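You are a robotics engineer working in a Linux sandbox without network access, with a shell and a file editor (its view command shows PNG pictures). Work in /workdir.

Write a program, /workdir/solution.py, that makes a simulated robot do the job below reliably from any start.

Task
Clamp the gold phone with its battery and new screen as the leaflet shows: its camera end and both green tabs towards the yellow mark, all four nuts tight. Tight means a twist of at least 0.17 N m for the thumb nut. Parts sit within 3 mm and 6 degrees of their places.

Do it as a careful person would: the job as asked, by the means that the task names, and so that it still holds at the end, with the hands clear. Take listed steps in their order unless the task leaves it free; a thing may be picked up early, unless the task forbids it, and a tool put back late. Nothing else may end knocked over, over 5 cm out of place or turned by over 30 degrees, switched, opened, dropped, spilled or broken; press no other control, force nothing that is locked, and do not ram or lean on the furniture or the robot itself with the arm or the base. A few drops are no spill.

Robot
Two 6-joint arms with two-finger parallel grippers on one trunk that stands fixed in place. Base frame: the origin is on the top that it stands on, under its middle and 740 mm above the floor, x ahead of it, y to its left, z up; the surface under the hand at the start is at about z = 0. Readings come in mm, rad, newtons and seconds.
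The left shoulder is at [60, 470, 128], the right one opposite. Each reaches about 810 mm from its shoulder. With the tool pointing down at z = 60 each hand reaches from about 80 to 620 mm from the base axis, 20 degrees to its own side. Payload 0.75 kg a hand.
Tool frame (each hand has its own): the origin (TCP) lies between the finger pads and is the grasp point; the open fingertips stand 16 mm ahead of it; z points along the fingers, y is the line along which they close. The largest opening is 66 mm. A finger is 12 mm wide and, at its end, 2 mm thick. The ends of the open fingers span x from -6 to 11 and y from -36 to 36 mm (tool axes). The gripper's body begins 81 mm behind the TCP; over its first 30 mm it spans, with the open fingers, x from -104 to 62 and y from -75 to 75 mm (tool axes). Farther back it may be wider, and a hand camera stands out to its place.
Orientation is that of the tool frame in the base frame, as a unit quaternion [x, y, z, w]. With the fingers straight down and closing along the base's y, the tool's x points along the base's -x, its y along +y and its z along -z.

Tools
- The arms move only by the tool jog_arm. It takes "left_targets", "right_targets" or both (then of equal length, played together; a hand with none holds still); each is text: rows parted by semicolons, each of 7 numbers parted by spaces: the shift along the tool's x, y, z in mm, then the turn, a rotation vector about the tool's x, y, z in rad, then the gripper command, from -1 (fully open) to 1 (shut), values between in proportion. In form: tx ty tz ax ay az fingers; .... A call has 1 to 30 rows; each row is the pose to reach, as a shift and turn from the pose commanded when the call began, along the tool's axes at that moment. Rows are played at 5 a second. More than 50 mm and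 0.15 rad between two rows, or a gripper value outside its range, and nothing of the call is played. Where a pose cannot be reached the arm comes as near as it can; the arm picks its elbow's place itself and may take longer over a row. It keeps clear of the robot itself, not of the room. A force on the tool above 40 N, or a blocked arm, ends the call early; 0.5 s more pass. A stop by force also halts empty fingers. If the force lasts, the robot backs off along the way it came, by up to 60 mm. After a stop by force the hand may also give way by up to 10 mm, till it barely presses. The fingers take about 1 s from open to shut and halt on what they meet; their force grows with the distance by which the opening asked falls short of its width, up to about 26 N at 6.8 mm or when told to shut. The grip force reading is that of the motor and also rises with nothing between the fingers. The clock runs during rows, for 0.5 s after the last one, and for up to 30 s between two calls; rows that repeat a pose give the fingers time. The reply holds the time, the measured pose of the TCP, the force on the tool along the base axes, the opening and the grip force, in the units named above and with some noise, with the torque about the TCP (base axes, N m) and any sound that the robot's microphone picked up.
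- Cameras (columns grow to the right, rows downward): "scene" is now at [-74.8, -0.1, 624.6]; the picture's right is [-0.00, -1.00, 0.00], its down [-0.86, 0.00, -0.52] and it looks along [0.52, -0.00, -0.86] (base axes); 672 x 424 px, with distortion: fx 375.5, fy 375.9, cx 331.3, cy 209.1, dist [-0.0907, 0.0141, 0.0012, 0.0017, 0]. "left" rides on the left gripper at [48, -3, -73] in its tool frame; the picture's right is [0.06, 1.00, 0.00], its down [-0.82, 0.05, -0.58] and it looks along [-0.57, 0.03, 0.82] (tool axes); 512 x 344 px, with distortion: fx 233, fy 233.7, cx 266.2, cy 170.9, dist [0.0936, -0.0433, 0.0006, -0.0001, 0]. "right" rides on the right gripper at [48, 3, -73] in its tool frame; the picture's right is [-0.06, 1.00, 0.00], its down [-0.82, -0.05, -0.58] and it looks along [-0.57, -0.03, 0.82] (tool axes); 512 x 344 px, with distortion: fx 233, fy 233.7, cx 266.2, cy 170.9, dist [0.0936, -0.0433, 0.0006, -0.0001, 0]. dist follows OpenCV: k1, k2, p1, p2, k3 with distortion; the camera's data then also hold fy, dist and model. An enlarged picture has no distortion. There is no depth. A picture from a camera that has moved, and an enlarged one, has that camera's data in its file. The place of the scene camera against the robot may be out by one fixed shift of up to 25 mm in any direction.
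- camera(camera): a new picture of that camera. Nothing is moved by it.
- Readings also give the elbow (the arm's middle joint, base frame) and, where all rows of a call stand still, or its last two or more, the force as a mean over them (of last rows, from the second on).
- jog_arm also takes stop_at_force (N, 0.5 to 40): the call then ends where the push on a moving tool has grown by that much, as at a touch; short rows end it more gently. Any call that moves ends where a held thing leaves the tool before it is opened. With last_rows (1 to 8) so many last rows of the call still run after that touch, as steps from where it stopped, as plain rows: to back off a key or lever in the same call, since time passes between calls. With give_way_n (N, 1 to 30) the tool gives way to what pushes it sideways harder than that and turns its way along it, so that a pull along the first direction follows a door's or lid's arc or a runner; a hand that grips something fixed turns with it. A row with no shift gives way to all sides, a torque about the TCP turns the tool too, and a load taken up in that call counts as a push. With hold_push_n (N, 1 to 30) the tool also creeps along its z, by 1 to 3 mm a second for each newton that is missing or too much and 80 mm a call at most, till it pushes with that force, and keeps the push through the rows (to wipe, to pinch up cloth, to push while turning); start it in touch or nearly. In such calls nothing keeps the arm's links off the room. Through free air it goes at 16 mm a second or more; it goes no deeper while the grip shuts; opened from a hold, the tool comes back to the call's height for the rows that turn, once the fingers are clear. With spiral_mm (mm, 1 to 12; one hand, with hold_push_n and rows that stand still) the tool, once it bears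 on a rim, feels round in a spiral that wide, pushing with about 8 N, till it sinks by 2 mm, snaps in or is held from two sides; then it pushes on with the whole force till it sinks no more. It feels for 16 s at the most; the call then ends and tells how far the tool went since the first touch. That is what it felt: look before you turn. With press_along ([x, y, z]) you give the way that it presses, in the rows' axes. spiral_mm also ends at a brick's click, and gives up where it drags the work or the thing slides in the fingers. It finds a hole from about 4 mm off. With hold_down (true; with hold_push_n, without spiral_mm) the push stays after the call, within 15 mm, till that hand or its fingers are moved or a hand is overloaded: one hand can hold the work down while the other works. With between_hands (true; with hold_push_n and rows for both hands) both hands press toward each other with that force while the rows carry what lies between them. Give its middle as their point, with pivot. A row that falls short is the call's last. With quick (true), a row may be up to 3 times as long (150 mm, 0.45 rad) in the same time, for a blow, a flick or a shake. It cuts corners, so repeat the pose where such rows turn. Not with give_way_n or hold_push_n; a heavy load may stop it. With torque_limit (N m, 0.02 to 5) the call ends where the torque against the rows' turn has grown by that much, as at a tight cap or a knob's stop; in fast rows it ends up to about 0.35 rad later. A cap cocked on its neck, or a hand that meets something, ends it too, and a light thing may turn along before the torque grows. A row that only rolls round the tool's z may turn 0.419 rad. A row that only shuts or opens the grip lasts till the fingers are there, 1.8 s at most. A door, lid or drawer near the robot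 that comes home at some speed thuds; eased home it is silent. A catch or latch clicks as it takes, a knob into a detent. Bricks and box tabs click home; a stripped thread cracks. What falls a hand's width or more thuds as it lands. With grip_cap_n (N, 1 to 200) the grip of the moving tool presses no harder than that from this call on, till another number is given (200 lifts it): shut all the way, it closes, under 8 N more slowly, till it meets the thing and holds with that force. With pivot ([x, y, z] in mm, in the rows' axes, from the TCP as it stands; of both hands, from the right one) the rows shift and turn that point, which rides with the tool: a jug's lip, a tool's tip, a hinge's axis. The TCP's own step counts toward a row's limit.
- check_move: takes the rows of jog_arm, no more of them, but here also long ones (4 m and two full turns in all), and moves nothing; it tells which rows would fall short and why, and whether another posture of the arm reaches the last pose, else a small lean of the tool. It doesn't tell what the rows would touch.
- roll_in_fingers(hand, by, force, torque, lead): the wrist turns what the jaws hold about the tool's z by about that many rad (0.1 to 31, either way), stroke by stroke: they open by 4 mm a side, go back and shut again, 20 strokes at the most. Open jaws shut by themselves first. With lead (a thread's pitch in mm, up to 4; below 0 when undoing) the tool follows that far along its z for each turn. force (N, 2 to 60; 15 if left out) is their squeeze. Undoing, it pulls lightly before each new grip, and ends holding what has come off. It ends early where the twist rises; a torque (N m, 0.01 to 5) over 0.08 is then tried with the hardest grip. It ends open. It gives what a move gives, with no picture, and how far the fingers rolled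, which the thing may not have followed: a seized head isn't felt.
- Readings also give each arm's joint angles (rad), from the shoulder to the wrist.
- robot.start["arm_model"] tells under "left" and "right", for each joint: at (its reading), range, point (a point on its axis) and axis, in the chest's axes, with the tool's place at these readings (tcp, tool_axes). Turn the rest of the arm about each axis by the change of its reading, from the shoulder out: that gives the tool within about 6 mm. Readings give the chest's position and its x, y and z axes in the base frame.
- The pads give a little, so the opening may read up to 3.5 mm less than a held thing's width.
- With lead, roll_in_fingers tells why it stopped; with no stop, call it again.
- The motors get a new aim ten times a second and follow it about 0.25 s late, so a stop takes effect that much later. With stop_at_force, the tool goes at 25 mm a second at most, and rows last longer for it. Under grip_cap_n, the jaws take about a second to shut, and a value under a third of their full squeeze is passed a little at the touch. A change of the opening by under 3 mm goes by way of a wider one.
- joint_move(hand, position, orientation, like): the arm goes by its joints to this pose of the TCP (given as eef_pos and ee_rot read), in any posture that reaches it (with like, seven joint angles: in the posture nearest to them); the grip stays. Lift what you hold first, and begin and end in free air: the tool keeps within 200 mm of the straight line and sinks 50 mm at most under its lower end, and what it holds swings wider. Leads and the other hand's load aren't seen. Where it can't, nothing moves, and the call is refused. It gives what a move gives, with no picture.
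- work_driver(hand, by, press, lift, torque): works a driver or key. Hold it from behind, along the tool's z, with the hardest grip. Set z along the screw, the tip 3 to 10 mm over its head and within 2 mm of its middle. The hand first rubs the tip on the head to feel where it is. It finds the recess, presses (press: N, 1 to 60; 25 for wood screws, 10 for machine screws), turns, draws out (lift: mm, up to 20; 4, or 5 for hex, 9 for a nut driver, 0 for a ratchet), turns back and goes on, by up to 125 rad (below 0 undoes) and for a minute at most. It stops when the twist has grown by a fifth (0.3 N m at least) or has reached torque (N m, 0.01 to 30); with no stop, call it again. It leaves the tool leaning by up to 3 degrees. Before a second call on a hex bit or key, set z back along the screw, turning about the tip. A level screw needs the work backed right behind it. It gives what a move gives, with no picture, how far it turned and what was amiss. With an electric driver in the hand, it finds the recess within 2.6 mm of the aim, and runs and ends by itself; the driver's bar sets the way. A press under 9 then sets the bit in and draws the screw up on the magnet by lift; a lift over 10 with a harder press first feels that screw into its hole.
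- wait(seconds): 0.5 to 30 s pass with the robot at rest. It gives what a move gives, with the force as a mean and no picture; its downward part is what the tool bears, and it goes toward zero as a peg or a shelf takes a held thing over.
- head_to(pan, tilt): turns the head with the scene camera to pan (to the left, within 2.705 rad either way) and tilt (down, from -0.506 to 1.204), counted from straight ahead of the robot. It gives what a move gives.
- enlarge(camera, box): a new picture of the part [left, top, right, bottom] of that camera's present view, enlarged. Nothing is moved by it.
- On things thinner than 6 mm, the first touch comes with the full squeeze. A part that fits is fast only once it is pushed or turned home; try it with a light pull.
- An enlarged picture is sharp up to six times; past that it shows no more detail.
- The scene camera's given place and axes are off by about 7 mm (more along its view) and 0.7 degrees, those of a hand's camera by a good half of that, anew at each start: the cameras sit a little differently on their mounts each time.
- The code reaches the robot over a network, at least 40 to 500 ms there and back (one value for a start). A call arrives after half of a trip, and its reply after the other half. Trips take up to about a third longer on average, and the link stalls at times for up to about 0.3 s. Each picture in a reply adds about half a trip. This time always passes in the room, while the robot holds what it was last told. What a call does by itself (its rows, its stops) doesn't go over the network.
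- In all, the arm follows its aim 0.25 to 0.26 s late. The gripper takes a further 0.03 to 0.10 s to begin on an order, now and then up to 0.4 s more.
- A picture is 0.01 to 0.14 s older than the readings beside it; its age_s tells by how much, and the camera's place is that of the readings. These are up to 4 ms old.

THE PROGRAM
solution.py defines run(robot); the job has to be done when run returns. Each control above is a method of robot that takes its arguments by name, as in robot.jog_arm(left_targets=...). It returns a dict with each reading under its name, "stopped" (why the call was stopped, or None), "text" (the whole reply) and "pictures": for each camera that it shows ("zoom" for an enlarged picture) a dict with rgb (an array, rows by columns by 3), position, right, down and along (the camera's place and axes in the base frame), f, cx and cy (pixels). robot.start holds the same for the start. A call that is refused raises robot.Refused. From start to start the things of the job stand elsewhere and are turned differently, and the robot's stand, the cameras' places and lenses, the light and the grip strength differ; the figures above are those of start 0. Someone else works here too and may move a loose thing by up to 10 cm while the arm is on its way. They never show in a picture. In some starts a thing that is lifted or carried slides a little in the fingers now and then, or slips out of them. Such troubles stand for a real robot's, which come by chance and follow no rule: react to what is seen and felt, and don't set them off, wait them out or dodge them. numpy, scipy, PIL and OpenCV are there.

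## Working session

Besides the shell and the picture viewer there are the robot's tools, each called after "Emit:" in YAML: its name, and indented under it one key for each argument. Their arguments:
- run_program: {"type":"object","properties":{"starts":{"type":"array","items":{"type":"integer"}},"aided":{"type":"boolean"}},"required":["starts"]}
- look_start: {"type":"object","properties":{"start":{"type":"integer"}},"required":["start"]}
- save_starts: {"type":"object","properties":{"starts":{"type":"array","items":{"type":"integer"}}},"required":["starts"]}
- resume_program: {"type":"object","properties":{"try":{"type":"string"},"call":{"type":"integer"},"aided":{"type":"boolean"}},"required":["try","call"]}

Start 0 reads:
time_s: 0.0
left_eef_pos: [299.9, 188.9, 282.8]
left_ee_rot: [0.001, 1.0, 0.007, -0.007]
left_wrist_force: [-0.4, -0.6, -0.9]
left_torque: [-0.01, 0.02, 0.02]
left_finger_gap: 65.9
left_gripper_force: 0.1
left_joint angles: [0.864, 0.066, 0.0, 1.306, 0.002, 1.789, 0.86]
left_elbow: [112.1, 408.9, 422.9]
right_eef_pos: [349.4, -37.7, 216.8]
right_ee_rot: [-0.003, 1.0, -0.01, -0.008]
right_wrist_force: [0.2, -0.1, 0.3]
right_torque: [-0.05, 0.01, -0.01]
right_finger_gap: 65.9
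right_gripper_force: 0.0
right_joint angles: [0.981, 0.726, 0.0, 0.492, 0.002, 1.95, 0.972]
right_elbow: [195.9, -267.9, 313.1]
chest position: [0.0, -0.2, 127.8]
chest axes: [[1.0, -0.0002, 0.0], [0.0002, 1.0, 0.0], [0.0, 0.0, 1.0]]
head pan, tilt: [-0.002, 1.026]
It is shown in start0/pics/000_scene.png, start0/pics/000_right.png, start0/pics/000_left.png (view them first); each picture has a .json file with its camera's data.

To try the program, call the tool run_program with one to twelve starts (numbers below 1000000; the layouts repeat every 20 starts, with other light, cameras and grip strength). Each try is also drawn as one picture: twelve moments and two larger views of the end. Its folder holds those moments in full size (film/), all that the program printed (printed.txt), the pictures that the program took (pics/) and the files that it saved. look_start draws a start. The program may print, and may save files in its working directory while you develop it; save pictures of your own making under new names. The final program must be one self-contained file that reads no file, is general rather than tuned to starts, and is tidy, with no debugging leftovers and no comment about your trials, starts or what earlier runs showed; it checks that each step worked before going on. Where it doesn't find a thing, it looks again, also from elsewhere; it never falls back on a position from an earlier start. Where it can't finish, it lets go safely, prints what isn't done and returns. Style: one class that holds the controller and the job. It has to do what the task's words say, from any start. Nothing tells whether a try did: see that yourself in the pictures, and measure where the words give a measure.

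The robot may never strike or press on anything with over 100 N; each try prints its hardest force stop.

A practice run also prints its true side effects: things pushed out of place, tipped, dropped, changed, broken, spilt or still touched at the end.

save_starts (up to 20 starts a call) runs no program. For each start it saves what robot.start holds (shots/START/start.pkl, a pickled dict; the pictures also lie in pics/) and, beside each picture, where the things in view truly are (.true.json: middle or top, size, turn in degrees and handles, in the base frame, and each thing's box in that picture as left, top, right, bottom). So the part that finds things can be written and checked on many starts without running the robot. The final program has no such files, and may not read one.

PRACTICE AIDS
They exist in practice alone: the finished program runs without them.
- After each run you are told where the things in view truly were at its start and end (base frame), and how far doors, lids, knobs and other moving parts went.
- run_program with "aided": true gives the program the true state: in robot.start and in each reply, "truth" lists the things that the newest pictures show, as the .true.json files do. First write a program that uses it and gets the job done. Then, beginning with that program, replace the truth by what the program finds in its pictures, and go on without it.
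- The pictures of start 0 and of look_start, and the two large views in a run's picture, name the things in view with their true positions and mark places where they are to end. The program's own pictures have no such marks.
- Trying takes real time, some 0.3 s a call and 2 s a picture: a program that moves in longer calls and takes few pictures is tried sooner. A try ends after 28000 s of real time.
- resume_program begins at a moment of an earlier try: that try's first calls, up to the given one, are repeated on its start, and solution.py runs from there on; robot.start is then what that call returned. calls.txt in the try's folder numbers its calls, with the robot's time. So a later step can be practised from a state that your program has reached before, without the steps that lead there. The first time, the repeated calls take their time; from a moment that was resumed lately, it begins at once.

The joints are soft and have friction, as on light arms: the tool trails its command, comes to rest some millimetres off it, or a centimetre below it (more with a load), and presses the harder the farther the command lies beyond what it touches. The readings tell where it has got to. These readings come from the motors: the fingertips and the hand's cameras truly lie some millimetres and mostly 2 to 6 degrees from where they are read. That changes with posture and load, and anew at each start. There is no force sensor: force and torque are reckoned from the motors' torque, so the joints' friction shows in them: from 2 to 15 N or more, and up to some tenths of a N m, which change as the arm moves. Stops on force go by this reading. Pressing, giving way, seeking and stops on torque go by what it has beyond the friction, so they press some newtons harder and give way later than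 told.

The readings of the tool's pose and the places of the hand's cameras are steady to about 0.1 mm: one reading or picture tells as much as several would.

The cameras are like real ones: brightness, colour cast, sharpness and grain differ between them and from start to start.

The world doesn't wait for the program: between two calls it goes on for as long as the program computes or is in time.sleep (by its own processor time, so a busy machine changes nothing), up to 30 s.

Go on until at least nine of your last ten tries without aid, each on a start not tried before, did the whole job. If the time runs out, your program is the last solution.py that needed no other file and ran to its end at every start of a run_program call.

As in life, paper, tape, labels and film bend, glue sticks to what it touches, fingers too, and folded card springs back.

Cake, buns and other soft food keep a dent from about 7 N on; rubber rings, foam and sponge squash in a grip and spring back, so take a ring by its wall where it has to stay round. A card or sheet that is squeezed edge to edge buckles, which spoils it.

```bash
cd /workdir && ls -laR . | head -50 && cat start0/pics/*.json
```

```text
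.:
total 16
drwxr-xr-x  4 agent agent 4096 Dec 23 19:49 .
drwxr-xr-x 22 root  root  4096 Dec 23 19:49 ..
drwxr-xr-x  2 agent agent 4096 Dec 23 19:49 pics
drwxr-xr-x  3 agent agent 4096 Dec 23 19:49 start0

./pics:
total 8
drwxr-xr-x 2 agent agent 4096 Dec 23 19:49 .
drwxr-xr-x 4 agent agent 4096 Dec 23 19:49 ..

./start0:
total 12
drwxr-xr-x 3 agent agent 4096 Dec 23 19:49 .
drwxr-xr-x 4 agent agent 4096 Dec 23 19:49 ..
drwxr-xr-x 2 agent agent 4096 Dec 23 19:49 pics

./start0/pics:
total 868
drwxr-xr-x 2 agent agent   4096 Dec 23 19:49 .
drwxr-xr-x 3 agent agent   4096 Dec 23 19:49 ..
-rw-r--r-- 1 agent agent    272 Jan  1  1970 000_left.json
-rw-r--r-- 1 agent agent 286441 Jan  1  1970 000_left.png
-rw-r--r-- 1 agent agent    274 Jan  1  1970 000_right.json
-rw-r--r-- 1 agent agent 240615 Jan  1  1970 000_right.png
-rw-r--r-- 1 agent agent    270 Jan  1  1970 000_scene.json
-rw-r--r-- 1 agent agent 339354 Jan  1  1970 000_scene.png
{"position": [253.6, 185.1, 356.5], "right": [-0.0567, 0.9982, 0.0173], "down": [0.8247, 0.037, 0.5643], "along": [0.5628, 0.0463, -0.8254], "f": 233.0, "cx": 266.2, "cy": 170.9, "fy": 233.7, "dist": [0.0936, -0.0433, 0.0006, -0.0001, 0], "model": "radial", "age_s": 0.03}{"position": [302.8, -34.2, 291.1], "right": [0.0524, 0.9984, -0.0187], "down": [0.8258, -0.0328, 0.563], "along": [0.5615, -0.045, -0.8262], "f": 233.0, "cx": 266.2, "cy": 170.9, "fy": 233.7, "dist": [0.0936, -0.0433, 0.0006, -0.0001, 0], "model": "radial", "age_s": 0.044}{"position": [-74.8, -0.1, 624.6], "right": [-0.0014, -1.0, 0.0], "down": [-0.8553, 0.0012, -0.5181], "along": [0.5181, -0.0007, -0.8553], "f": 375.5, "cx": 331.3, "cy": 209.1, "fy": 375.9, "dist": [-0.0907, 0.0141, 0.0012, 0.0017, 0], "model": "radial", "age_s": 0.037}
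```

View /workdir/start0/pics/000_scene.png

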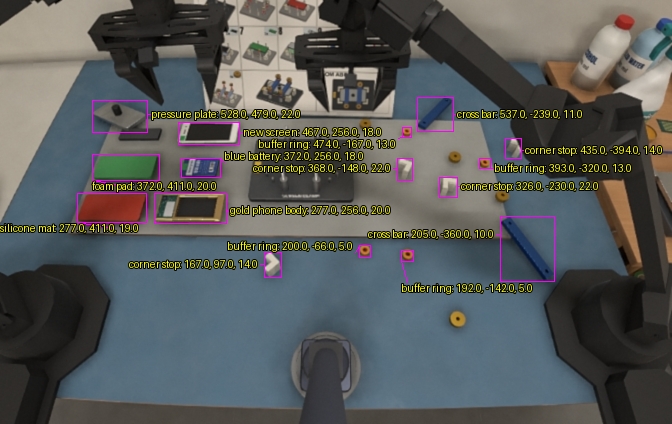

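View /workdir/start0/pics/000_right.png

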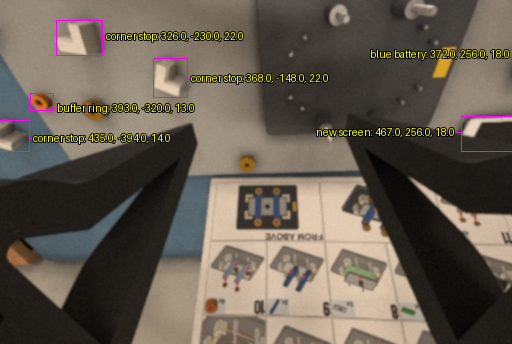

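View /workdir/start0/pics/000_left.png

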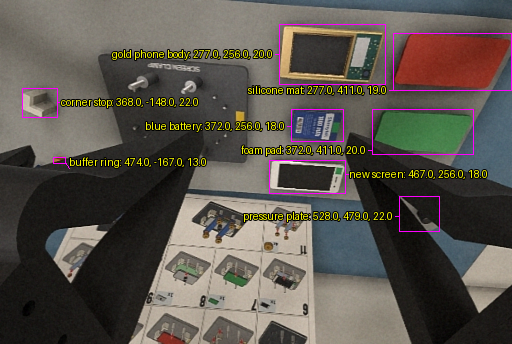

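Emit:
save_starts:
  starts: [0,1,2,3,4,5,6,7,8,9,10,11,12,13,14,15,16,17,18,19]

```text
shots/0: start.pkl, pics/000_scene.true.json, pics/000_right.true.json, pics/000_left.true.json
shots/1: start.pkl, pics/000_scene.true.json, pics/000_right.true.json, pics/000_left.true.json
shots/2: start.pkl, pics/000_scene.true.json, pics/000_right.true.json, pics/000_left.true.json
shots/3: start.pkl, pics/000_scene.true.json, pics/000_right.true.json, pics/000_left.true.json
shots/4: start.pkl, pics/000_scene.true.json, pics/000_right.true.json, pics/000_left.true.json
shots/5: start.pkl, pics/000_scene.true.json, pics/000_right.true.json, pics/000_left.true.json
shots/6: start.pkl, pics/000_scene.true.json, pics/000_right.true.json, pics/000_left.true.json
shots/7: start.pkl, pics/000_scene.true.json, pics/000_right.true.json, pics/000_left.true.json
shots/8: start.pkl, pics/000_scene.true.json, pics/000_right.true.json, pics/000_left.true.json
shots/9: start.pkl, pics/000_scene.true.json, pics/000_right.true.json, pics/000_left.true.json
shots/10: start.pkl, pics/000_scene.true.json, pics/000_right.true.json, pics/000_left.true.json
shots/11: start.pkl, pics/000_scene.true.json, pics/000_right.true.json, pics/000_left.true.json
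shots/12: start.pkl, pics/000_scene.true.json, pics/000_right.true.json, pics/000_left.true.json
shots/13: start.pkl, pics/000_scene.true.json, pics/000_right.true.json, pics/000_left.true.json
shots/14: start.pkl, pics/000_scene.true.json, pics/000_right.true.json, pics/000_left.true.json
shots/15: start.pkl, pics/000_scene.true.json, pics/000_right.true.json, pics/000_left.true.json
shots/16: start.pkl, pics/000_scene.true.json, pics/000_right.true.json, pics/000_left.true.json
shots/17: start.pkl, pics/000_scene.true.json, pics/000_right.true.json, pics/000_left.true.json
shots/18: start.pkl, pics/000_scene.true.json, pics/000_right.true.json, pics/000_left.true.json
shots/19: start.pkl, pics/000_scene.true.json, pics/000_right.true.json, pics/000_left.true.json
```

Emit:
look_start:
  start: 1

```text
time_s: 0.0
left_eef_pos: [284.5, 211.5, 298.4]
left_ee_rot: [0.002, 1.0, 0.007, -0.007]
left_wrist_force: [-0.5, 0.3, -0.3]
left_torque: [-0.01, 0.0, 0.02]
left_finger_gap: 66.0
left_gripper_force: 0.2
left_joint angles: [0.855, -0.017, 0.0, 1.356, 0.002, 1.824, 0.852]
left_elbow: [96.0, 428.9, 429.0]
right_eef_pos: [285.5, -30.7, 240.4]
right_ee_rot: [-0.004, 1.0, -0.01, -0.006]
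right_wrist_force: [0.2, -0.2, 0.8]
right_torque: [0.0, 0.0, -0.02]
right_finger_gap: 66.0
right_gripper_force: 0.0
right_joint angles: [1.096, 0.576, 0.0, 0.681, 0.002, 1.909, 1.086]
right_elbow: [156.9, -280.1, 347.2]
chest position: [0.1, -0.0, 127.8]
chest axes: [[1.0, -0.0002, 0.0], [0.0002, 1.0, 0.0], [0.0, 0.0, 1.0]]
head pan, tilt: [0.126, 0.981]
pictures: runs/002_start1/pics/000_scene.png, runs/002_start1/pics/000_right.png, runs/002_start1/pics/000_left.png
```

```bash
cd /workdir && cat shots/0/pics/000_scene.true.json; echo; cat shots/0/pics/000_left.true.json; echo; cat shots/0/pics/000_right.true.json; echo; python3 -c "
import pickle
d=pickle.load(open('shots/0/start.pkl','rb'))
for k,v in d.items():
    if k!='pictures': print(k, repr(v)[:3000])
for k,v in d['pictures'].items(): print(k, {a:(b if a!='rgb' else b.shape) for a,b in v.items()})
"; nproc; free -g; python3 -V; pip list 2>/dev/null
```

```text
{"time_s": 0.0, "things": [{"name": "corner stop", "centre": [167.0, 97.0, 14.0], "size": [25.0, 25.0, 28.0], "yaw": -136.0, "tilt": 0, "foot_top_z": [0.0, 28.0], "box": [264, 252, 281, 277]}, {"name": "corner stop", "centre": [368.0, -148.0, 22.0], "size": [25.0, 25.0, 28.0], "yaw": -116.0, "tilt": 0, "foot_top_z": [8.0, 36.0], "box": [397, 158, 412, 180]}, {"name": "corner stop", "centre": [435.0, -394.0, 14.0], "size": [25.0, 25.0, 28.0], "yaw": -113.0, "tilt": 0, "foot_top_z": [0.0, 28.0], "box": [505, 138, 521, 158]}, {"name": "corner stop", "centre": [326.0, -230.0, 22.0], "size": [25.0, 25.0, 28.0], "yaw": -11.0, "tilt": 0, "foot_top_z": [8.0, 36.0], "box": [439, 177, 457, 197]}, {"name": "silicone mat", "centre": [277.0, 411.0, 19.0], "size": [124.0, 58.0, 5.0], "yaw": -90.0, "tilt": 0, "foot_top_z": [16.0, 21.0], "box": [77, 193, 146, 222]}, {"name":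 "blue battery", "centre": [372.0, 256.0, 18.0], "size": [72.0, 44.0, 5.0], "yaw": -90.0, "tilt": 0, "foot_top_z": [16.0, 21.0], "box": [181, 158, 220, 177]}, {"name": "gold phone body", "centre": [277.0, 256.0, 20.0], "size": [124.0, 58.0, 8.0], "yaw": -90.0, "tilt": 0, "foot_top_z": [16.0, 24.0], "box": [154, 193, 226, 223]}, {"name": "new screen", "centre": [467.0, 256.0, 18.0], "size": [124.0, 58.0, 3.0], "yaw": -90.0, "tilt": 0, "foot_top_z": [16.0, 19.0], "box": [178, 122, 239, 144]}, {"name": "foam pad", "centre": [372.0, 411.0, 20.0], "size": [124.0, 58.0, 8.0], "yaw": -90.0, "tilt": 0, "foot_top_z": [16.0, 24.0], "box": [92, 154, 159, 180]}, {"name": "pressure plate", "centre": [528.0, 479.0, 22.0], "size": [124.0, 58.0, 28.0], "yaw": -118.0, "tilt": 10, "foot_top_z": [-1.0, 45.0], "box": [92, 100, 147, 132]}, {"name": "cross bar", "centre": [205.0, -360.0, 10.0], "size": [126.0, 20.0, 10.0], "yaw": 27.0, "tilt": 8, "foot_top_z": [0.0, 20.0], "box": [500, 216, 554, 281]}, {"name": "cross bar", "centre": [537.0, -239.0, 11.0], "size": [126.0, 20.0, 10.0], "yaw": 141.0, "tilt": 6, "foot_top_z": [0.0, 22.0], "box": [417, 97, 453, 131]}, {"name": "buffer ring", "centre": [474.0, -167.0, 13.0], "size": [18.0, 18.0, 10.0], "yaw": -7.0, "tilt": 0, "foot_top_z": [8.0, 18.0], "box": [402, 127, 411, 137]}, {"name": "buffer ring", "centre": [192.0, -142.0, 5.0], "size": [18.0, 18.0, 10.0], "yaw": -178.0, "tilt": 0, "foot_top_z": [0.0, 10.0], "box": [401, 250, 413, 261]}, {"name": "buffer ring", "centre": [200.0, -66.0, 5.0], "size": [18.0, 18.0, 10.0], "yaw": -180.0, "tilt": 0, "foot_top_z": [0.0, 10.0], "box": [359, 245, 370, 257]}, {"name": "buffer ring", "centre": [393.0, -320.0, 13.0], "size": [18.0, 18.0, 10.0], "yaw": 119.0, "tilt": 0, "foot_top_z": [8.0, 18.0], "box":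 [479, 158, 490, 168]}]}
{"time_s": 0.0, "things": [{"name": "corner stop", "centre": [167.0, 97.0, 14.0], "size": [25.0, 25.0, 28.0], "yaw": -136.0, "tilt": 0, "foot_top_z": [0.0, 28.0]}, {"name": "corner stop", "centre": [368.0, -148.0, 22.0], "size": [25.0, 25.0, 28.0], "yaw": -116.0, "tilt": 0, "foot_top_z": [8.0, 36.0], "box": [22, 88, 57, 117]}, {"name": "corner stop", "centre": [435.0, -394.0, 14.0], "size": [25.0, 25.0, 28.0], "yaw": -113.0, "tilt": 0, "foot_top_z": [0.0, 28.0]}, {"name": "corner stop", "centre": [326.0, -230.0, 22.0], "size": [25.0, 25.0, 28.0], "yaw": -11.0, "tilt": 0, "foot_top_z": [8.0, 36.0]}, {"name": "silicone mat", "centre": [277.0, 411.0, 19.0], "size": [124.0, 58.0, 5.0], "yaw": -90.0, "tilt": 0, "foot_top_z": [16.0, 21.0], "box": [393, 33, 511, 90]}, {"name": "blue battery", "centre": [372.0, 256.0, 18.0], "size": [72.0, 44.0, 5.0], "yaw": -90.0, "tilt": 0, "foot_top_z": [16.0, 21.0], "box": [291, 109, 343, 141]}, {"name": "gold phone body", "centre": [277.0, 256.0, 20.0], "size": [124.0, 58.0, 8.0], "yaw": -90.0, "tilt": 0, "foot_top_z": [16.0, 24.0], "box": [279, 24, 385, 84]}, {"name": "new screen", "centre": [467.0, 256.0, 18.0], "size": [124.0, 58.0, 3.0], "yaw": -90.0, "tilt": 0, "foot_top_z": [16.0, 19.0], "box": [269, 160, 345, 193]}, {"name": "foam pad", "centre": [372.0, 411.0, 20.0], "size": [124.0, 58.0, 8.0], "yaw": -90.0, "tilt": 0, "foot_top_z": [16.0, 24.0], "box": [372, 109, 473, 154]}, {"name": "pressure plate", "centre": [528.0, 479.0, 22.0], "size": [124.0, 58.0, 28.0], "yaw": -118.0, "tilt": 10, "foot_top_z": [-1.0, 45.0], "box": [399, 196, 439, 231]}, {"name": "cross bar", "centre": [205.0, -360.0, 10.0], "size": [126.0, 20.0, 10.0], "yaw": 27.0, "tilt": 8, "foot_top_z": [0.0, 20.0]}, {"name": "cross bar", "centre":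 [537.0, -239.0, 11.0], "size": [126.0, 20.0, 10.0], "yaw": 141.0, "tilt": 6, "foot_top_z": [0.0, 22.0]}, {"name": "buffer ring", "centre": [474.0, -167.0, 13.0], "size": [18.0, 18.0, 10.0], "yaw": -7.0, "tilt": 0, "foot_top_z": [8.0, 18.0], "box": [53, 157, 65, 163]}, {"name": "buffer ring", "centre": [192.0, -142.0, 5.0], "size": [18.0, 18.0, 10.0], "yaw": -178.0, "tilt": 0, "foot_top_z": [0.0, 10.0]}, {"name": "buffer ring", "centre": [200.0, -66.0, 5.0], "size": [18.0, 18.0, 10.0], "yaw": -180.0, "tilt": 0, "foot_top_z": [0.0, 10.0]}, {"name": "buffer ring", "centre": [393.0, -320.0, 13.0], "size": [18.0, 18.0, 10.0], "yaw": 119.0, "tilt": 0, "foot_top_z": [8.0, 18.0]}]}
{"time_s": 0.0, "things": [{"name": "corner stop", "centre": [167.0, 97.0, 14.0], "size": [25.0, 25.0, 28.0], "yaw": -136.0, "tilt": 0, "foot_top_z": [0.0, 28.0]}, {"name": "corner stop", "centre": [368.0, -148.0, 22.0], "size": [25.0, 25.0, 28.0], "yaw": -116.0, "tilt": 0, "foot_top_z": [8.0, 36.0], "box": [153, 58, 187, 97]}, {"name": "corner stop", "centre": [435.0, -394.0, 14.0], "size": [25.0, 25.0, 28.0], "yaw": -113.0, "tilt": 0, "foot_top_z": [0.0, 28.0], "box": [-6, 120, 29, 151]}, {"name": "corner stop", "centre": [326.0, -230.0, 22.0], "size": [25.0, 25.0, 28.0], "yaw": -11.0, "tilt": 0, "foot_top_z": [8.0, 36.0], "box": [56, 20, 102, 55]}, {"name": "silicone mat", "centre": [277.0, 411.0, 19.0], "size": [124.0, 58.0, 5.0], "yaw": -90.0, "tilt": 0, "foot_top_z": [16.0, 21.0]}, {"name": "blue battery", "centre": [372.0, 256.0, 18.0], "size": [72.0, 44.0, 5.0], "yaw": -90.0, "tilt": 0, "foot_top_z": [16.0, 21.0], "box": [514, 34, 537, 80]}, {"name": "gold phone body", "centre": [277.0, 256.0, 20.0], "size": [124.0, 58.0, 8.0], "yaw": -90.0, "tilt": 0, "foot_top_z": [16.0, 24.0]}, {"name": "new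 screen", "centre": [467.0, 256.0, 18.0], "size": [124.0, 58.0, 3.0], "yaw": -90.0, "tilt": 0, "foot_top_z": [16.0, 19.0], "box": [461, 116, 538, 151]}, {"name": "foam pad", "centre": [372.0, 411.0, 20.0], "size": [124.0, 58.0, 8.0], "yaw": -90.0, "tilt": 0, "foot_top_z": [16.0, 24.0]}, {"name": "pressure plate", "centre": [528.0, 479.0, 22.0], "size": [124.0, 58.0, 28.0], "yaw": -118.0, "tilt": 10, "foot_top_z": [-1.0, 45.0]}, {"name": "cross bar", "centre": [205.0, -360.0, 10.0], "size": [126.0, 20.0, 10.0], "yaw": 27.0, "tilt": 8, "foot_top_z": [0.0, 20.0]}, {"name": "cross bar", "centre": [537.0, -239.0, 11.0], "size": [126.0, 20.0, 10.0], "yaw": 141.0, "tilt": 6, "foot_top_z": [0.0, 22.0]}, {"name": "buffer ring", "centre": [474.0, -167.0, 13.0], "size": [18.0, 18.0, 10.0], "yaw": -7.0, "tilt": 0, "foot_top_z": [8.0, 18.0]}, {"name": "buffer ring", "centre": [192.0, -142.0, 5.0], "size": [18.0, 18.0, 10.0], "yaw": -178.0, "tilt": 0, "foot_top_z": [0.0, 10.0]}, {"name": "buffer ring", "centre": [200.0, -66.0, 5.0], "size": [18.0, 18.0, 10.0], "yaw": -180.0, "tilt": 0, "foot_top_z": [0.0, 10.0]}, {"name": "buffer ring", "centre": [393.0, -320.0, 13.0], "size": [18.0, 18.0, 10.0], "yaw": 119.0, "tilt": 0, "foot_top_z": [8.0, 18.0], "box": [30, 93, 53, 110]}]}
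stopped None
text 'time_s: 0.0\nleft_eef_pos: [299.9, 188.9, 282.8]\nleft_ee_rot: [0.001, 1.0, 0.007, -0.007]\nleft_wrist_force: [-0.4, -0.6, -0.9]\nleft_torque: [-0.01, 0.02, 0.02]\nleft_finger_gap: 65.9\nleft_gripper_force: 0.1\nleft_joint angles: [0.864, 0.066, 0.0, 1.306, 0.002, 1.789, 0.86]\nleft_elbow: [112.1, 408.9, 422.9]\nright_eef_pos: [349.4, -37.7, 216.8]\nright_ee_rot: [-0.003, 1.0, -0.01, -0.008]\nright_wrist_force: [0.2, -0.1, 0.3]\nright_torque: [-0.05, 0.01, -0.01]\nright_finger_gap: 65.9\nright_gripper_force: 0.0\nright_joint angles: [0.981, 0.726, 0.0, 0.492, 0.002, 1.95, 0.972]\nright_elbow: [195.9, -267.9, 313.1]\nchest position: [0.0, -0.2, 127.8]\nchest axes: [[1.0, -0.0002, 0.0], [0.0002, 1.0, 0.0], [0.0, 0.0, 1.0]]\nhead pan, tilt: [-0.002, 1.026]'
time_s 0.0
left_eef_pos [299.9, 188.9, 282.8]
left_ee_rot [0.001, 1.0, 0.007, -0.007]
left_wrist_force [-0.4, -0.6, -0.9]
left_torque [-0.01, 0.02, 0.02]
left_finger_gap 65.9
left_gripper_force 0.1
left_joint angles [0.864, 0.066, 0.0, 1.306, 0.002, 1.789, 0.86]
left_elbow [112.1, 408.9, 422.9]
right_eef_pos [349.4, -37.7, 216.8]
right_ee_rot [-0.003, 1.0, -0.01, -0.008]
right_wrist_force [0.2, -0.1, 0.3]
right_torque [-0.05, 0.01, -0.01]
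right_finger_gap 65.9
right_gripper_force 0.0
right_joint angles [0.981, 0.726, 0.0, 0.492, 0.002, 1.95, 0.972]
right_elbow [195.9, -267.9, 313.1]
chest position [0.0, -0.2, 127.8]
chest axes [[1.0, -0.0002, 0.0], [0.0002, 1.0, 0.0], [0.0, 0.0, 1.0]]
head pan, tilt [-0.002, 1.026]
arm_model {'left': {'at': [0.86394, 0.06702, 0.0, 1.30533, 0.00122, 1.78949, 0.86115], 'range': [[-3.05433, 3.05433], [-1.81514, 1.22173], [0.0, 0.0], [0.03491, 3.10669], [-3.05433, 3.05433], [-1.8326, 2.19911], [-3.05433, 3.05433]], 'point': [[60.0, 470.0, -48.0], [60.0, 470.0, 0.0], [60.0, 470.0, 0.0], [111.6, 409.5, 295.4], [239.0, 260.4, 334.8], [302.7, 185.9, 354.5], [301.2, 187.4, 249.7]], 'axis': [[0.0, 0.0, -1.0], [0.7604, 0.6494, 0.0], [0.0, 0.0, 0.0], [0.7604, 0.6494, 0.0], [-0.6367, 0.7455, -0.197], [0.7606, 0.6492, -0.0012], [0.0142, -0.0148, 0.9998]], 'slides': [False, False, False, False, False, False, False], 'tcp': [299.9, 188.8, 154.8], 'tool_axes': [[-0.9999, 0.0023, 0.0134], [0.0025, 0.9999, 0.0148], [-0.0134, 0.0148, -0.9998]]}, 'right': {'at': [0.98018, 0.72623, 0.0, 0.49166, 0.00244, 1.94866, 0.97215], 'range': [[-3.05433, 3.05433], [-1.81514, 1.22173], [0.0, 0.0], [0.03491, 3.10669], [-3.05433, 3.05433], [-1.8326, 2.19911], [-3.05433, 3.05433]], 'point': [[60.0, -470.0, -48.0], [60.0, -470.0, 0.0], [60.0, -470.0, 0.0], [195.8, -267.5, 184.8], [300.3, -111.7, 253.9], [352.5, -33.7, 288.5], [350.9, -35.8, 183.7]], 'axis': [[0.0, 0.0, 1.0], [-0.8306, 0.5569, 0.0], [0.0, 0.0, 0.0], [-0.8306, 0.5569, 0.0], [0.5226, 0.7794, 0.3456], [-0.831, 0.5562, 0.0023], [-0.0159, -0.0196, -0.9997]], 'slides': [False, False, False, False, False, False, False], 'tcp': [349.5, -37.6, 88.8], 'tool_axes': [[-0.9999, -0.0079, 0.0152], [-0.0082, 0.9998, -0.0194], [-0.0151, -0.0196, -0.9997]]}}
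scene {'position': array([-7.480e+01, -1.000e-01,  6.246e+02]), 'right': array([-0.0014, -1.    ,  0.    ]), 'down': array([-0.8553,  0.0012, -0.5181]), 'along': array([ 5.181e-01, -7.000e-04, -8.553e-01]), 'f': 375.5, 'cx': 331.3, 'cy': 209.1, 'fy': 375.9, 'dist': array([-0.0907,  0.0141,  0.0012,  0.0017,  0.    ]), 'model': 'radial', 'age_s': 0.037, 'rgb': (424, 672, 3)}
right {'position': array([302.8, -34.2, 291.1]), 'right': array([ 0.0524,  0.9984, -0.0187]), 'down': array([ 0.8258, -0.0328,  0.563 ]), 'along': array([ 0.5615, -0.045 , -0.8262]), 'f': 233.0, 'cx': 266.2, 'cy': 170.9, 'fy': 233.7, 'dist': array([ 0.0936, -0.0433,  0.0006, -0.0001,  0.    ]), 'model': 'radial', 'age_s': 0.044, 'rgb': (344, 512, 3)}
left {'position': array([253.6, 185.1, 356.5]), 'right': array([-0.0567,  0.9982,  0.0173]), 'down': array([0.8247, 0.037 , 0.5643]), 'along': array([ 0.5628,  0.0463, -0.8254]), 'f': 233.0, 'cx': 266.2, 'cy': 170.9, 'fy': 233.7, 'dist': array([ 0.0936, -0.0433,  0.0006, -0.0001,  0.    ]), 'model': 'radial', 'age_s': 0.03, 'rgb': (344, 512, 3)}
2
               total        used        free      shared  buff/cache   available
Mem:               3           0           3           0           0           3
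Swap:              0           0           0
Python 3.13.15
```

View /workdir/runs/002_start1/pics/000_scene.png

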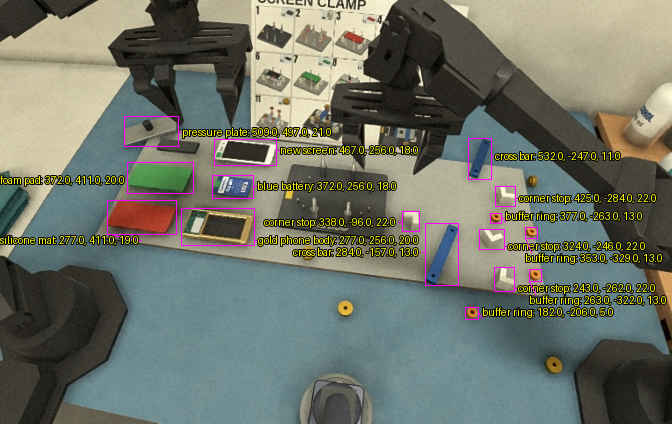

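```bash
cd /workdir && mkdir -p tmp && python3 -c "
import pickle, numpy as np
from PIL import Image
ims=[]
for s in range(20):
    d=pickle.load(open(f'shots/{s}/start.pkl','rb'))
    ims.append(d['pictures']['scene']['rgb'])
    print(s, d['pictures']['scene']['rgb'].shape, d['pictures']['scene']['position'], d['head pan, tilt'], d['left_eef_pos'], d['right_eef_pos'], d['chest position'], d['pictures']['scene']['f'], d['pictures']['left']['f'], d['pictures']['left']['rgb'].shape)
for k in range(0,20,6):
    sub=ims[k:k+6]
    while len(sub)<6: sub.append(np.zeros_like(ims[0]))
    m=np.vstack([np.hstack(sub[i:i+2]) for i in (0,2,4)])
    Image.fromarray(m).save(f'tmp/m{k}.png')
"; python3 -c "
import json
for s in range(20):
    t=json.load(open(f'shots/{s}/pics/000_scene.true.json'))['things']
    print(s)
    for x in t: print('   ',x['name'],x['centre'],x['yaw'],x['tilt'])
" | head -150
```

```text
0 (424, 672, 3) [-7.480e+01 -1.000e-01  6.246e+02] [-0.002, 1.026] [299.9, 188.9, 282.8] [349.4, -37.7, 216.8] [0.0, -0.2, 127.8] 375.5 233.0 (344, 512, 3)
1 (424, 672, 3) [-71.5  11.1 628.5] [0.126, 0.981] [284.5, 211.5, 298.4] [285.5, -30.7, 240.4] [0.1, -0.0, 127.8] 381.9 233.0 (344, 512, 3)
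2 (424, 672, 3) [-72.4  10.6 627.5] [0.12, 0.993] [287.9, 206.8, 273.8] [327.1, -130.9, 219.1] [-0.0, 0.2, 127.9] 312.5 233.0 (344, 512, 3)
3 (424, 672, 3) [-75.5  -7.3 624.3] [-0.087, 1.03] [299.0, 293.8, 332.5] [349.3, -39.7, 217.3] [-0.0, 0.0, 128.1] 304.5 233.0 (344, 512, 3)
4 (424, 672, 3) [-83.5   2.4 617.3] [0.031, 1.117] [356.4, 358.0, 281.0] [287.2, 6.4, 216.7] [0.1, -0.1, 128.1] 386.7 233.0 (344, 512, 3)
5 (424, 672, 3) [-83.3   1.1 617.5] [0.014, 1.115] [305.1, 288.2, 343.6] [394.5, -468.9, 201.8] [-0.1, -0.0, 128.0] 360.5 233.0 (344, 512, 3)
6 (424, 672, 3) [-77.4   9.6 622.8] [0.115, 1.047] [339.6, 244.7, 268.4] [339.6, -91.5, 217.8] [0.1, 0.1, 127.9] 319.6 233.0 (344, 512, 3)
7 (424, 672, 3) [-6.860e+01 -6.000e-01  6.307e+02] [-0.007, 0.956] [356.5, 341.1, 295.3] [287.0, 1.8, 216.8] [-0.0, 0.1, 127.9] 339.5 233.0 (344, 512, 3)
8 (424, 672, 3) [-66.1 -12.8 634.5] [-0.136, 0.916] [327.1, 132.0, 218.9] [329.3, -126.3, 264.4] [-0.0, -0.2, 127.9] 320.0 233.0 (344, 512, 3)
9 (424, 672, 3) [-65.6  -3.  634. ] [-0.031, 0.922] [433.8, 321.8, 219.2] [345.5, -62.2, 217.6] [-0.1, -0.1, 128.0] 345.1 233.0 (344, 512, 3)
10 (424, 672, 3) [-82.5   3.9 618.1] [0.051, 1.105] [306.4, 285.8, 320.1] [284.4, -39.8, 262.4] [0.1, -0.1, 128.0] 358.3 233.0 (344, 512, 3)
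11 (424, 672, 3) [-80.   -2.3 620.1] [-0.03, 1.08] [322.6, 266.9, 277.7] [286.9, -15.4, 217.0] [-0.0, -0.1, 128.0] 328.8 233.0 (344, 512, 3)
12 (424, 672, 3) [-69.1   9.8 630.7] [0.108, 0.956] [362.6, 207.7, 219.5] [342.3, -79.4, 218.0] [-0.1, 0.1, 128.0] 390.0 233.0 (344, 512, 3)
13 (424, 672, 3) [-76.7   3.6 623. ] [0.044, 1.045] [273.0, 226.2, 315.9] [346.5, -58.3, 216.9] [-0.0, -0.0, 128.0] 312.7 233.0 (344, 512, 3)
14 (424, 672, 3) [-73.4  11.  626.6] [0.127, 1.004] [326.0, 136.6, 268.9] [320.5, -145.7, 218.9] [0.0, 0.0, 128.0] 344.9 233.0 (344, 512, 3)
15 (424, 672, 3) [-71.2  11.1 628.7] [0.124, 0.979] [291.6, 201.6, 266.2] [344.2, -67.4, 217.5] [-0.0, 0.0, 128.0] 354.6 233.0 (344, 512, 3)
16 (424, 672, 3) [-70.3  -8.9 629.5] [-0.099, 0.97] [304.3, 288.1, 343.7] [349.2, -45.0, 217.0] [-0.0, 0.0, 127.9] 335.1 233.0 (344, 512, 3)
17 (424, 672, 3) [-88.6   8.8 613.9] [0.122, 1.161] [312.9, 399.1, 287.5] [395.1, -469.8, 202.3] [0.0, -0.0, 128.0] 306.4 233.0 (344, 512, 3)
18 (424, 672, 3) [-70.    6.1 629.4] [0.068, 0.97] [255.3, 380.6, 327.8] [394.6, -470.2, 202.0] [0.1, 0.0, 128.0] 303.9 233.0 (344, 512, 3)
19 (424, 672, 3) [-76.4   2.3 623.3] [0.026, 1.042] [341.2, 87.9, 217.9] [328.1, -128.1, 218.6] [-0.0, -0.2, 128.1] 337.9 233.0 (344, 512, 3)
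0
    corner stop [167.0, 97.0, 14.0] -136.0 0
    corner stop [368.0, -148.0, 22.0] -116.0 0
    corner stop [435.0, -394.0, 14.0] -113.0 0
    corner stop [326.0, -230.0, 22.0] -11.0 0
    silicone mat [277.0, 411.0, 19.0] -90.0 0
    blue battery [372.0, 256.0, 18.0] -90.0 0
    gold phone body [277.0, 256.0, 20.0] -90.0 0
    new screen [467.0, 256.0, 18.0] -90.0 0
    foam pad [372.0, 411.0, 20.0] -90.0 0
    pressure plate [528.0, 479.0, 22.0] -118.0 10
    cross bar [205.0, -360.0, 10.0] 27.0 8
    cross bar [537.0, -239.0, 11.0] 141.0 6
    buffer ring [474.0, -167.0, 13.0] -7.0 0
    buffer ring [192.0, -142.0, 5.0] -178.0 0
    buffer ring [200.0, -66.0, 5.0] -180.0 0
    buffer ring [393.0, -320.0, 13.0] 119.0 0
1
    corner stop [324.0, -246.0, 22.0] 119.0 0
    corner stop [338.0, -96.0, 22.0] -86.0 0
    corner stop [243.0, -262.0, 22.0] 78.0 0
    corner stop [425.0, -284.0, 22.0] 92.0 0
    silicone mat [277.0, 411.0, 19.0] -90.0 0
    blue battery [372.0, 256.0, 18.0] -90.0 0
    gold phone body [277.0, 256.0, 20.0] -90.0 0
    new screen [467.0, 256.0, 18.0] -90.0 0
    foam pad [372.0, 411.0, 20.0] -90.0 0
    pressure plate [509.0, 497.0, 21.0] 116.0 7
    cross bar [284.0, -157.0, 13.0] 160.0 0
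    cross bar [532.0, -247.0, 11.0] -20.0 6
    buffer ring [377.0, -263.0, 13.0] 29.0 0
    buffer ring [182.0, -206.0, 5.0] -75.0 0
    buffer ring [353.0, -329.0, 13.0] -96.0 0
    buffer ring [263.0, -322.0, 13.0] -136.0 0
2
    corner stop [361.0, -379.0, 22.0] -165.0 0
    corner stop [106.0, -107.0, 14.0] 29.0 0
    corner stop [453.0, -414.0, 14.0] 163.0 0
    corner stop [426.0, -325.0, 22.0] 6.0 0
    silicone mat [227.0, 361.0, 19.0] -90.0 0
    blue battery [322.0, 206.0, 18.0] -90.0 0
    gold phone body [227.0, 206.0, 20.0] -90.0 0
    new screen [417.0, 206.0, 18.0] -90.0 0
    foam pad [322.0, 361.0, 20.0] -90.0 0
    pressure plate [503.0, 351.0, 19.0] 62.0 5
    cross bar [378.0, -200.0, 13.0] 90.0 0
    cross bar [559.0, -276.0, 5.0] -157.0 0
    buffer ring [166.0, 19.0, 8.0] -85.0 90
    buffer ring [425.0, 17.0, 13.0] 122.0 0
    buffer ring [422.0, -177.0, 13.0] -58.0 0
    buffer ring [225.0, -323.0, 13.0] 132.0 0
3
    corner stop [442.0, -147.0, 22.0] -77.0 0
    corner stop [395.0, -414.0, 13.0] -179.0 90
    corner stop [449.0, -338.0, 22.0] -114.0 0
    corner stop [216.0, -213.0, 22.0] 54.0 0
    silicone mat [227.0, 361.0, 19.0] -90.0 0
    blue battery [322.0, 206.0, 18.0] -90.0 0
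    gold phone body [227.0, 206.0, 20.0] -90.0 0
    new screen [417.0, 206.0, 18.0] -90.0 0
    foam pad [322.0, 361.0, 20.0] -90.0 0
    pressure plate [489.0, 348.0, 19.0] -70.0 7
    cross bar [278.0, -342.0, 13.0] 82.0 0
    cross bar [349.0, -176.0, 13.0] -70.0 0
    buffer ring [218.0, 22.0, 13.0] 124.0 0
    buffer ring [119.0, -208.0, 5.0] 87.0 0
    buffer ring [170.0, -195.0, 9.0] 109.0 36
    buffer ring [124.0, -83.0, 5.0] 113.0 0
4
    corner stop [187.0, -341.0, 14.0] -163.0 0
    corner stop [371.0, -284.0, 22.0] 65.0 0
    corner stop [500.0, -300.0, 22.0] -65.0 0
    silicone mat [277.0, 411.0, 19.0] -90.0 0
    blue battery [372.0, 256.0, 18.0] -90.0 0
    gold phone body [277.0, 256.0, 20.0] -90.0 0
    new screen [467.0, 256.0, 18.0] -90.0 0
    foam pad [372.0, 411.0, 20.0] -90.0 0
    pressure plate [534.0, 456.0, 19.0] 83.0 9
    cross bar [199.0, -203.0, 9.0] 109.0 8
    cross bar [492.0, -194.0, 13.0] -90.0 0
    buffer ring [164.0, 94.0, 5.0] 6.0 0
    buffer ring [403.0, -371.0, 5.0] 36.0 0
    buffer ring [415.0, -176.0, 13.0] 31.0 0
    buffer ring [247.0, -56.0, 13.0] -62.0 0
    thumb nut [215.0, 31.0, 12.0] 97.0 90
5
    corner stop [181.0, 117.0, 14.0] 108.0 0
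    corner stop [187.0, 54.0, 14.0] 62.0 0
    corner stop [112.0, -13.0, 14.0] 15.0 0
    corner stop [274.0, -328.0, 22.0] -170.0 0
    silicone mat [277.0, 411.0, 19.0] -90.0 0
    blue battery [372.0, 256.0, 18.0] -90.0 0
    gold phone body [277.0, 256.0, 20.0] -90.0 0
    new screen [467.0, 256.0, 18.0] -90.0 0
    foam pad [372.0, 411.0, 20.0] -90.0 0
    pressure plate [493.0, 475.0, 26.0] 91.0 11
    cross bar [434.0, -375.0, 10.0] -108.0 5
    cross bar [467.0, -239.0, 13.0] 143.0 0
    buffer ring [446.0, -163.0, 13.0] 174.0 0
    buffer ring [258.0, 6.0, 13.0] 94.0 0
    buffer ring [432.0, -93.0, 13.0] -106.0 0
    buffer ring [193.0, -151.0, 5.0] -151.0 0
6
    corner stop [167.0, -29.0, 14.0] 94.0 0
    corner stop [183.0, -219.0, 14.0] 86.0 0
    corner stop [541.0, -182.0, 14.0] -118.0 0
    corner stop [430.0, -288.0, 22.0] 70.0 0
    silicone mat [277.0, 411.0, 19.0] -90.0 0
    blue battery [372.0, 256.0, 18.0] -90.0 0
    gold phone body [277.0, 256.0, 20.0] -90.0 0
    new screen [467.0, 256.0, 18.0] -90.0 0
    foam pad [372.0, 411.0, 20.0] -90.0 0
    pressure plate [546.0, 449.0, 18.0] -87.0 9
    cross bar [407.0, -157.0, 13.0] 23.0 0
    cross bar [492.0, -194.0, 13.0] -90.0 0
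    buffer ring [273.0, -330.0, 13.0] 79.0 0
    buffer ring [237.0, 90.0, 13.0] 73.0 0
    buffer ring [485.0, -63.0, 13.0] -169.0 0
    buffer ring [314.0, -79.0, 13.0] -153.0 0
7
    corner stop [372.0, -388.0, 14.0] 144.0 0
    corner stop [318.0, -78.0, 22.0] -177.0 0
    corner stop [272.0, 92.0, 22.0] -94.0 0
    silicone mat [277.0, 411.0, 19.0] -90.0 0
    blue battery [372.0, 256.0, 18.0] -90.0 0
    gold phone body [277.0, 256.0, 20.0] -90.0 0
    new screen [467.0, 256.0, 18.0] -90.0 0
    foam pad [372.0, 411.0, 20.0] -90.0 0
    pressure plate [520.0, 389.0, 22.0] 102.0 12
    cross bar [245.0, -108.0, 13.0] -116.0 0
    cross bar [486.0, -123.0, 13.0] 86.0 0
    buffer ring [212.0, 170.0, 5.0] -117.0 0
    buffer ring [469.0, 71.0, 13.0] 176.0 0
    buffer ring [563.0, -198.0, 5.0] -164.0 0
    thumb nut [244.0, 11.0, 15.0] -3.0 0
    thumb nut [443.0, -102.0, 15.0] -118.0 0
8
    corner stop [211.0, -3.0, 14.0] -98.0 0
    corner stop [140.0, -61.0, 14.0] -49.0 0
    corner stop [198.0, -282.0, 14.0] -79.0 0
    corner stop [497.0, -85.0, 22.0] 71.0 0
    silicone mat [277.0, 361.0, 19.0] -90.0 0
    blue battery [372.0, 206.0, 18.0] -90.0 0
    gold phone body [277.0, 206.0, 20.0] -90.0 0
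    new screen [467.0, 206.0, 18.0] -90.0 0
    foam pad [372.0, 361.0, 20.0] -90.0 0
    pressure plate [514.0, 373.0, 25.0] 29.0 10
    cross bar [246.0, -448.0, 5.0] 146.0 0
    cross bar [516.0, -294.0, 13.0] -102.0 0
    buffer ring [319.0, -269.0, 13.0] 146.0 0Exception ignored on flushing sys.stdout:
BrokenPipeError: [Errno 32] Broken pipe
```

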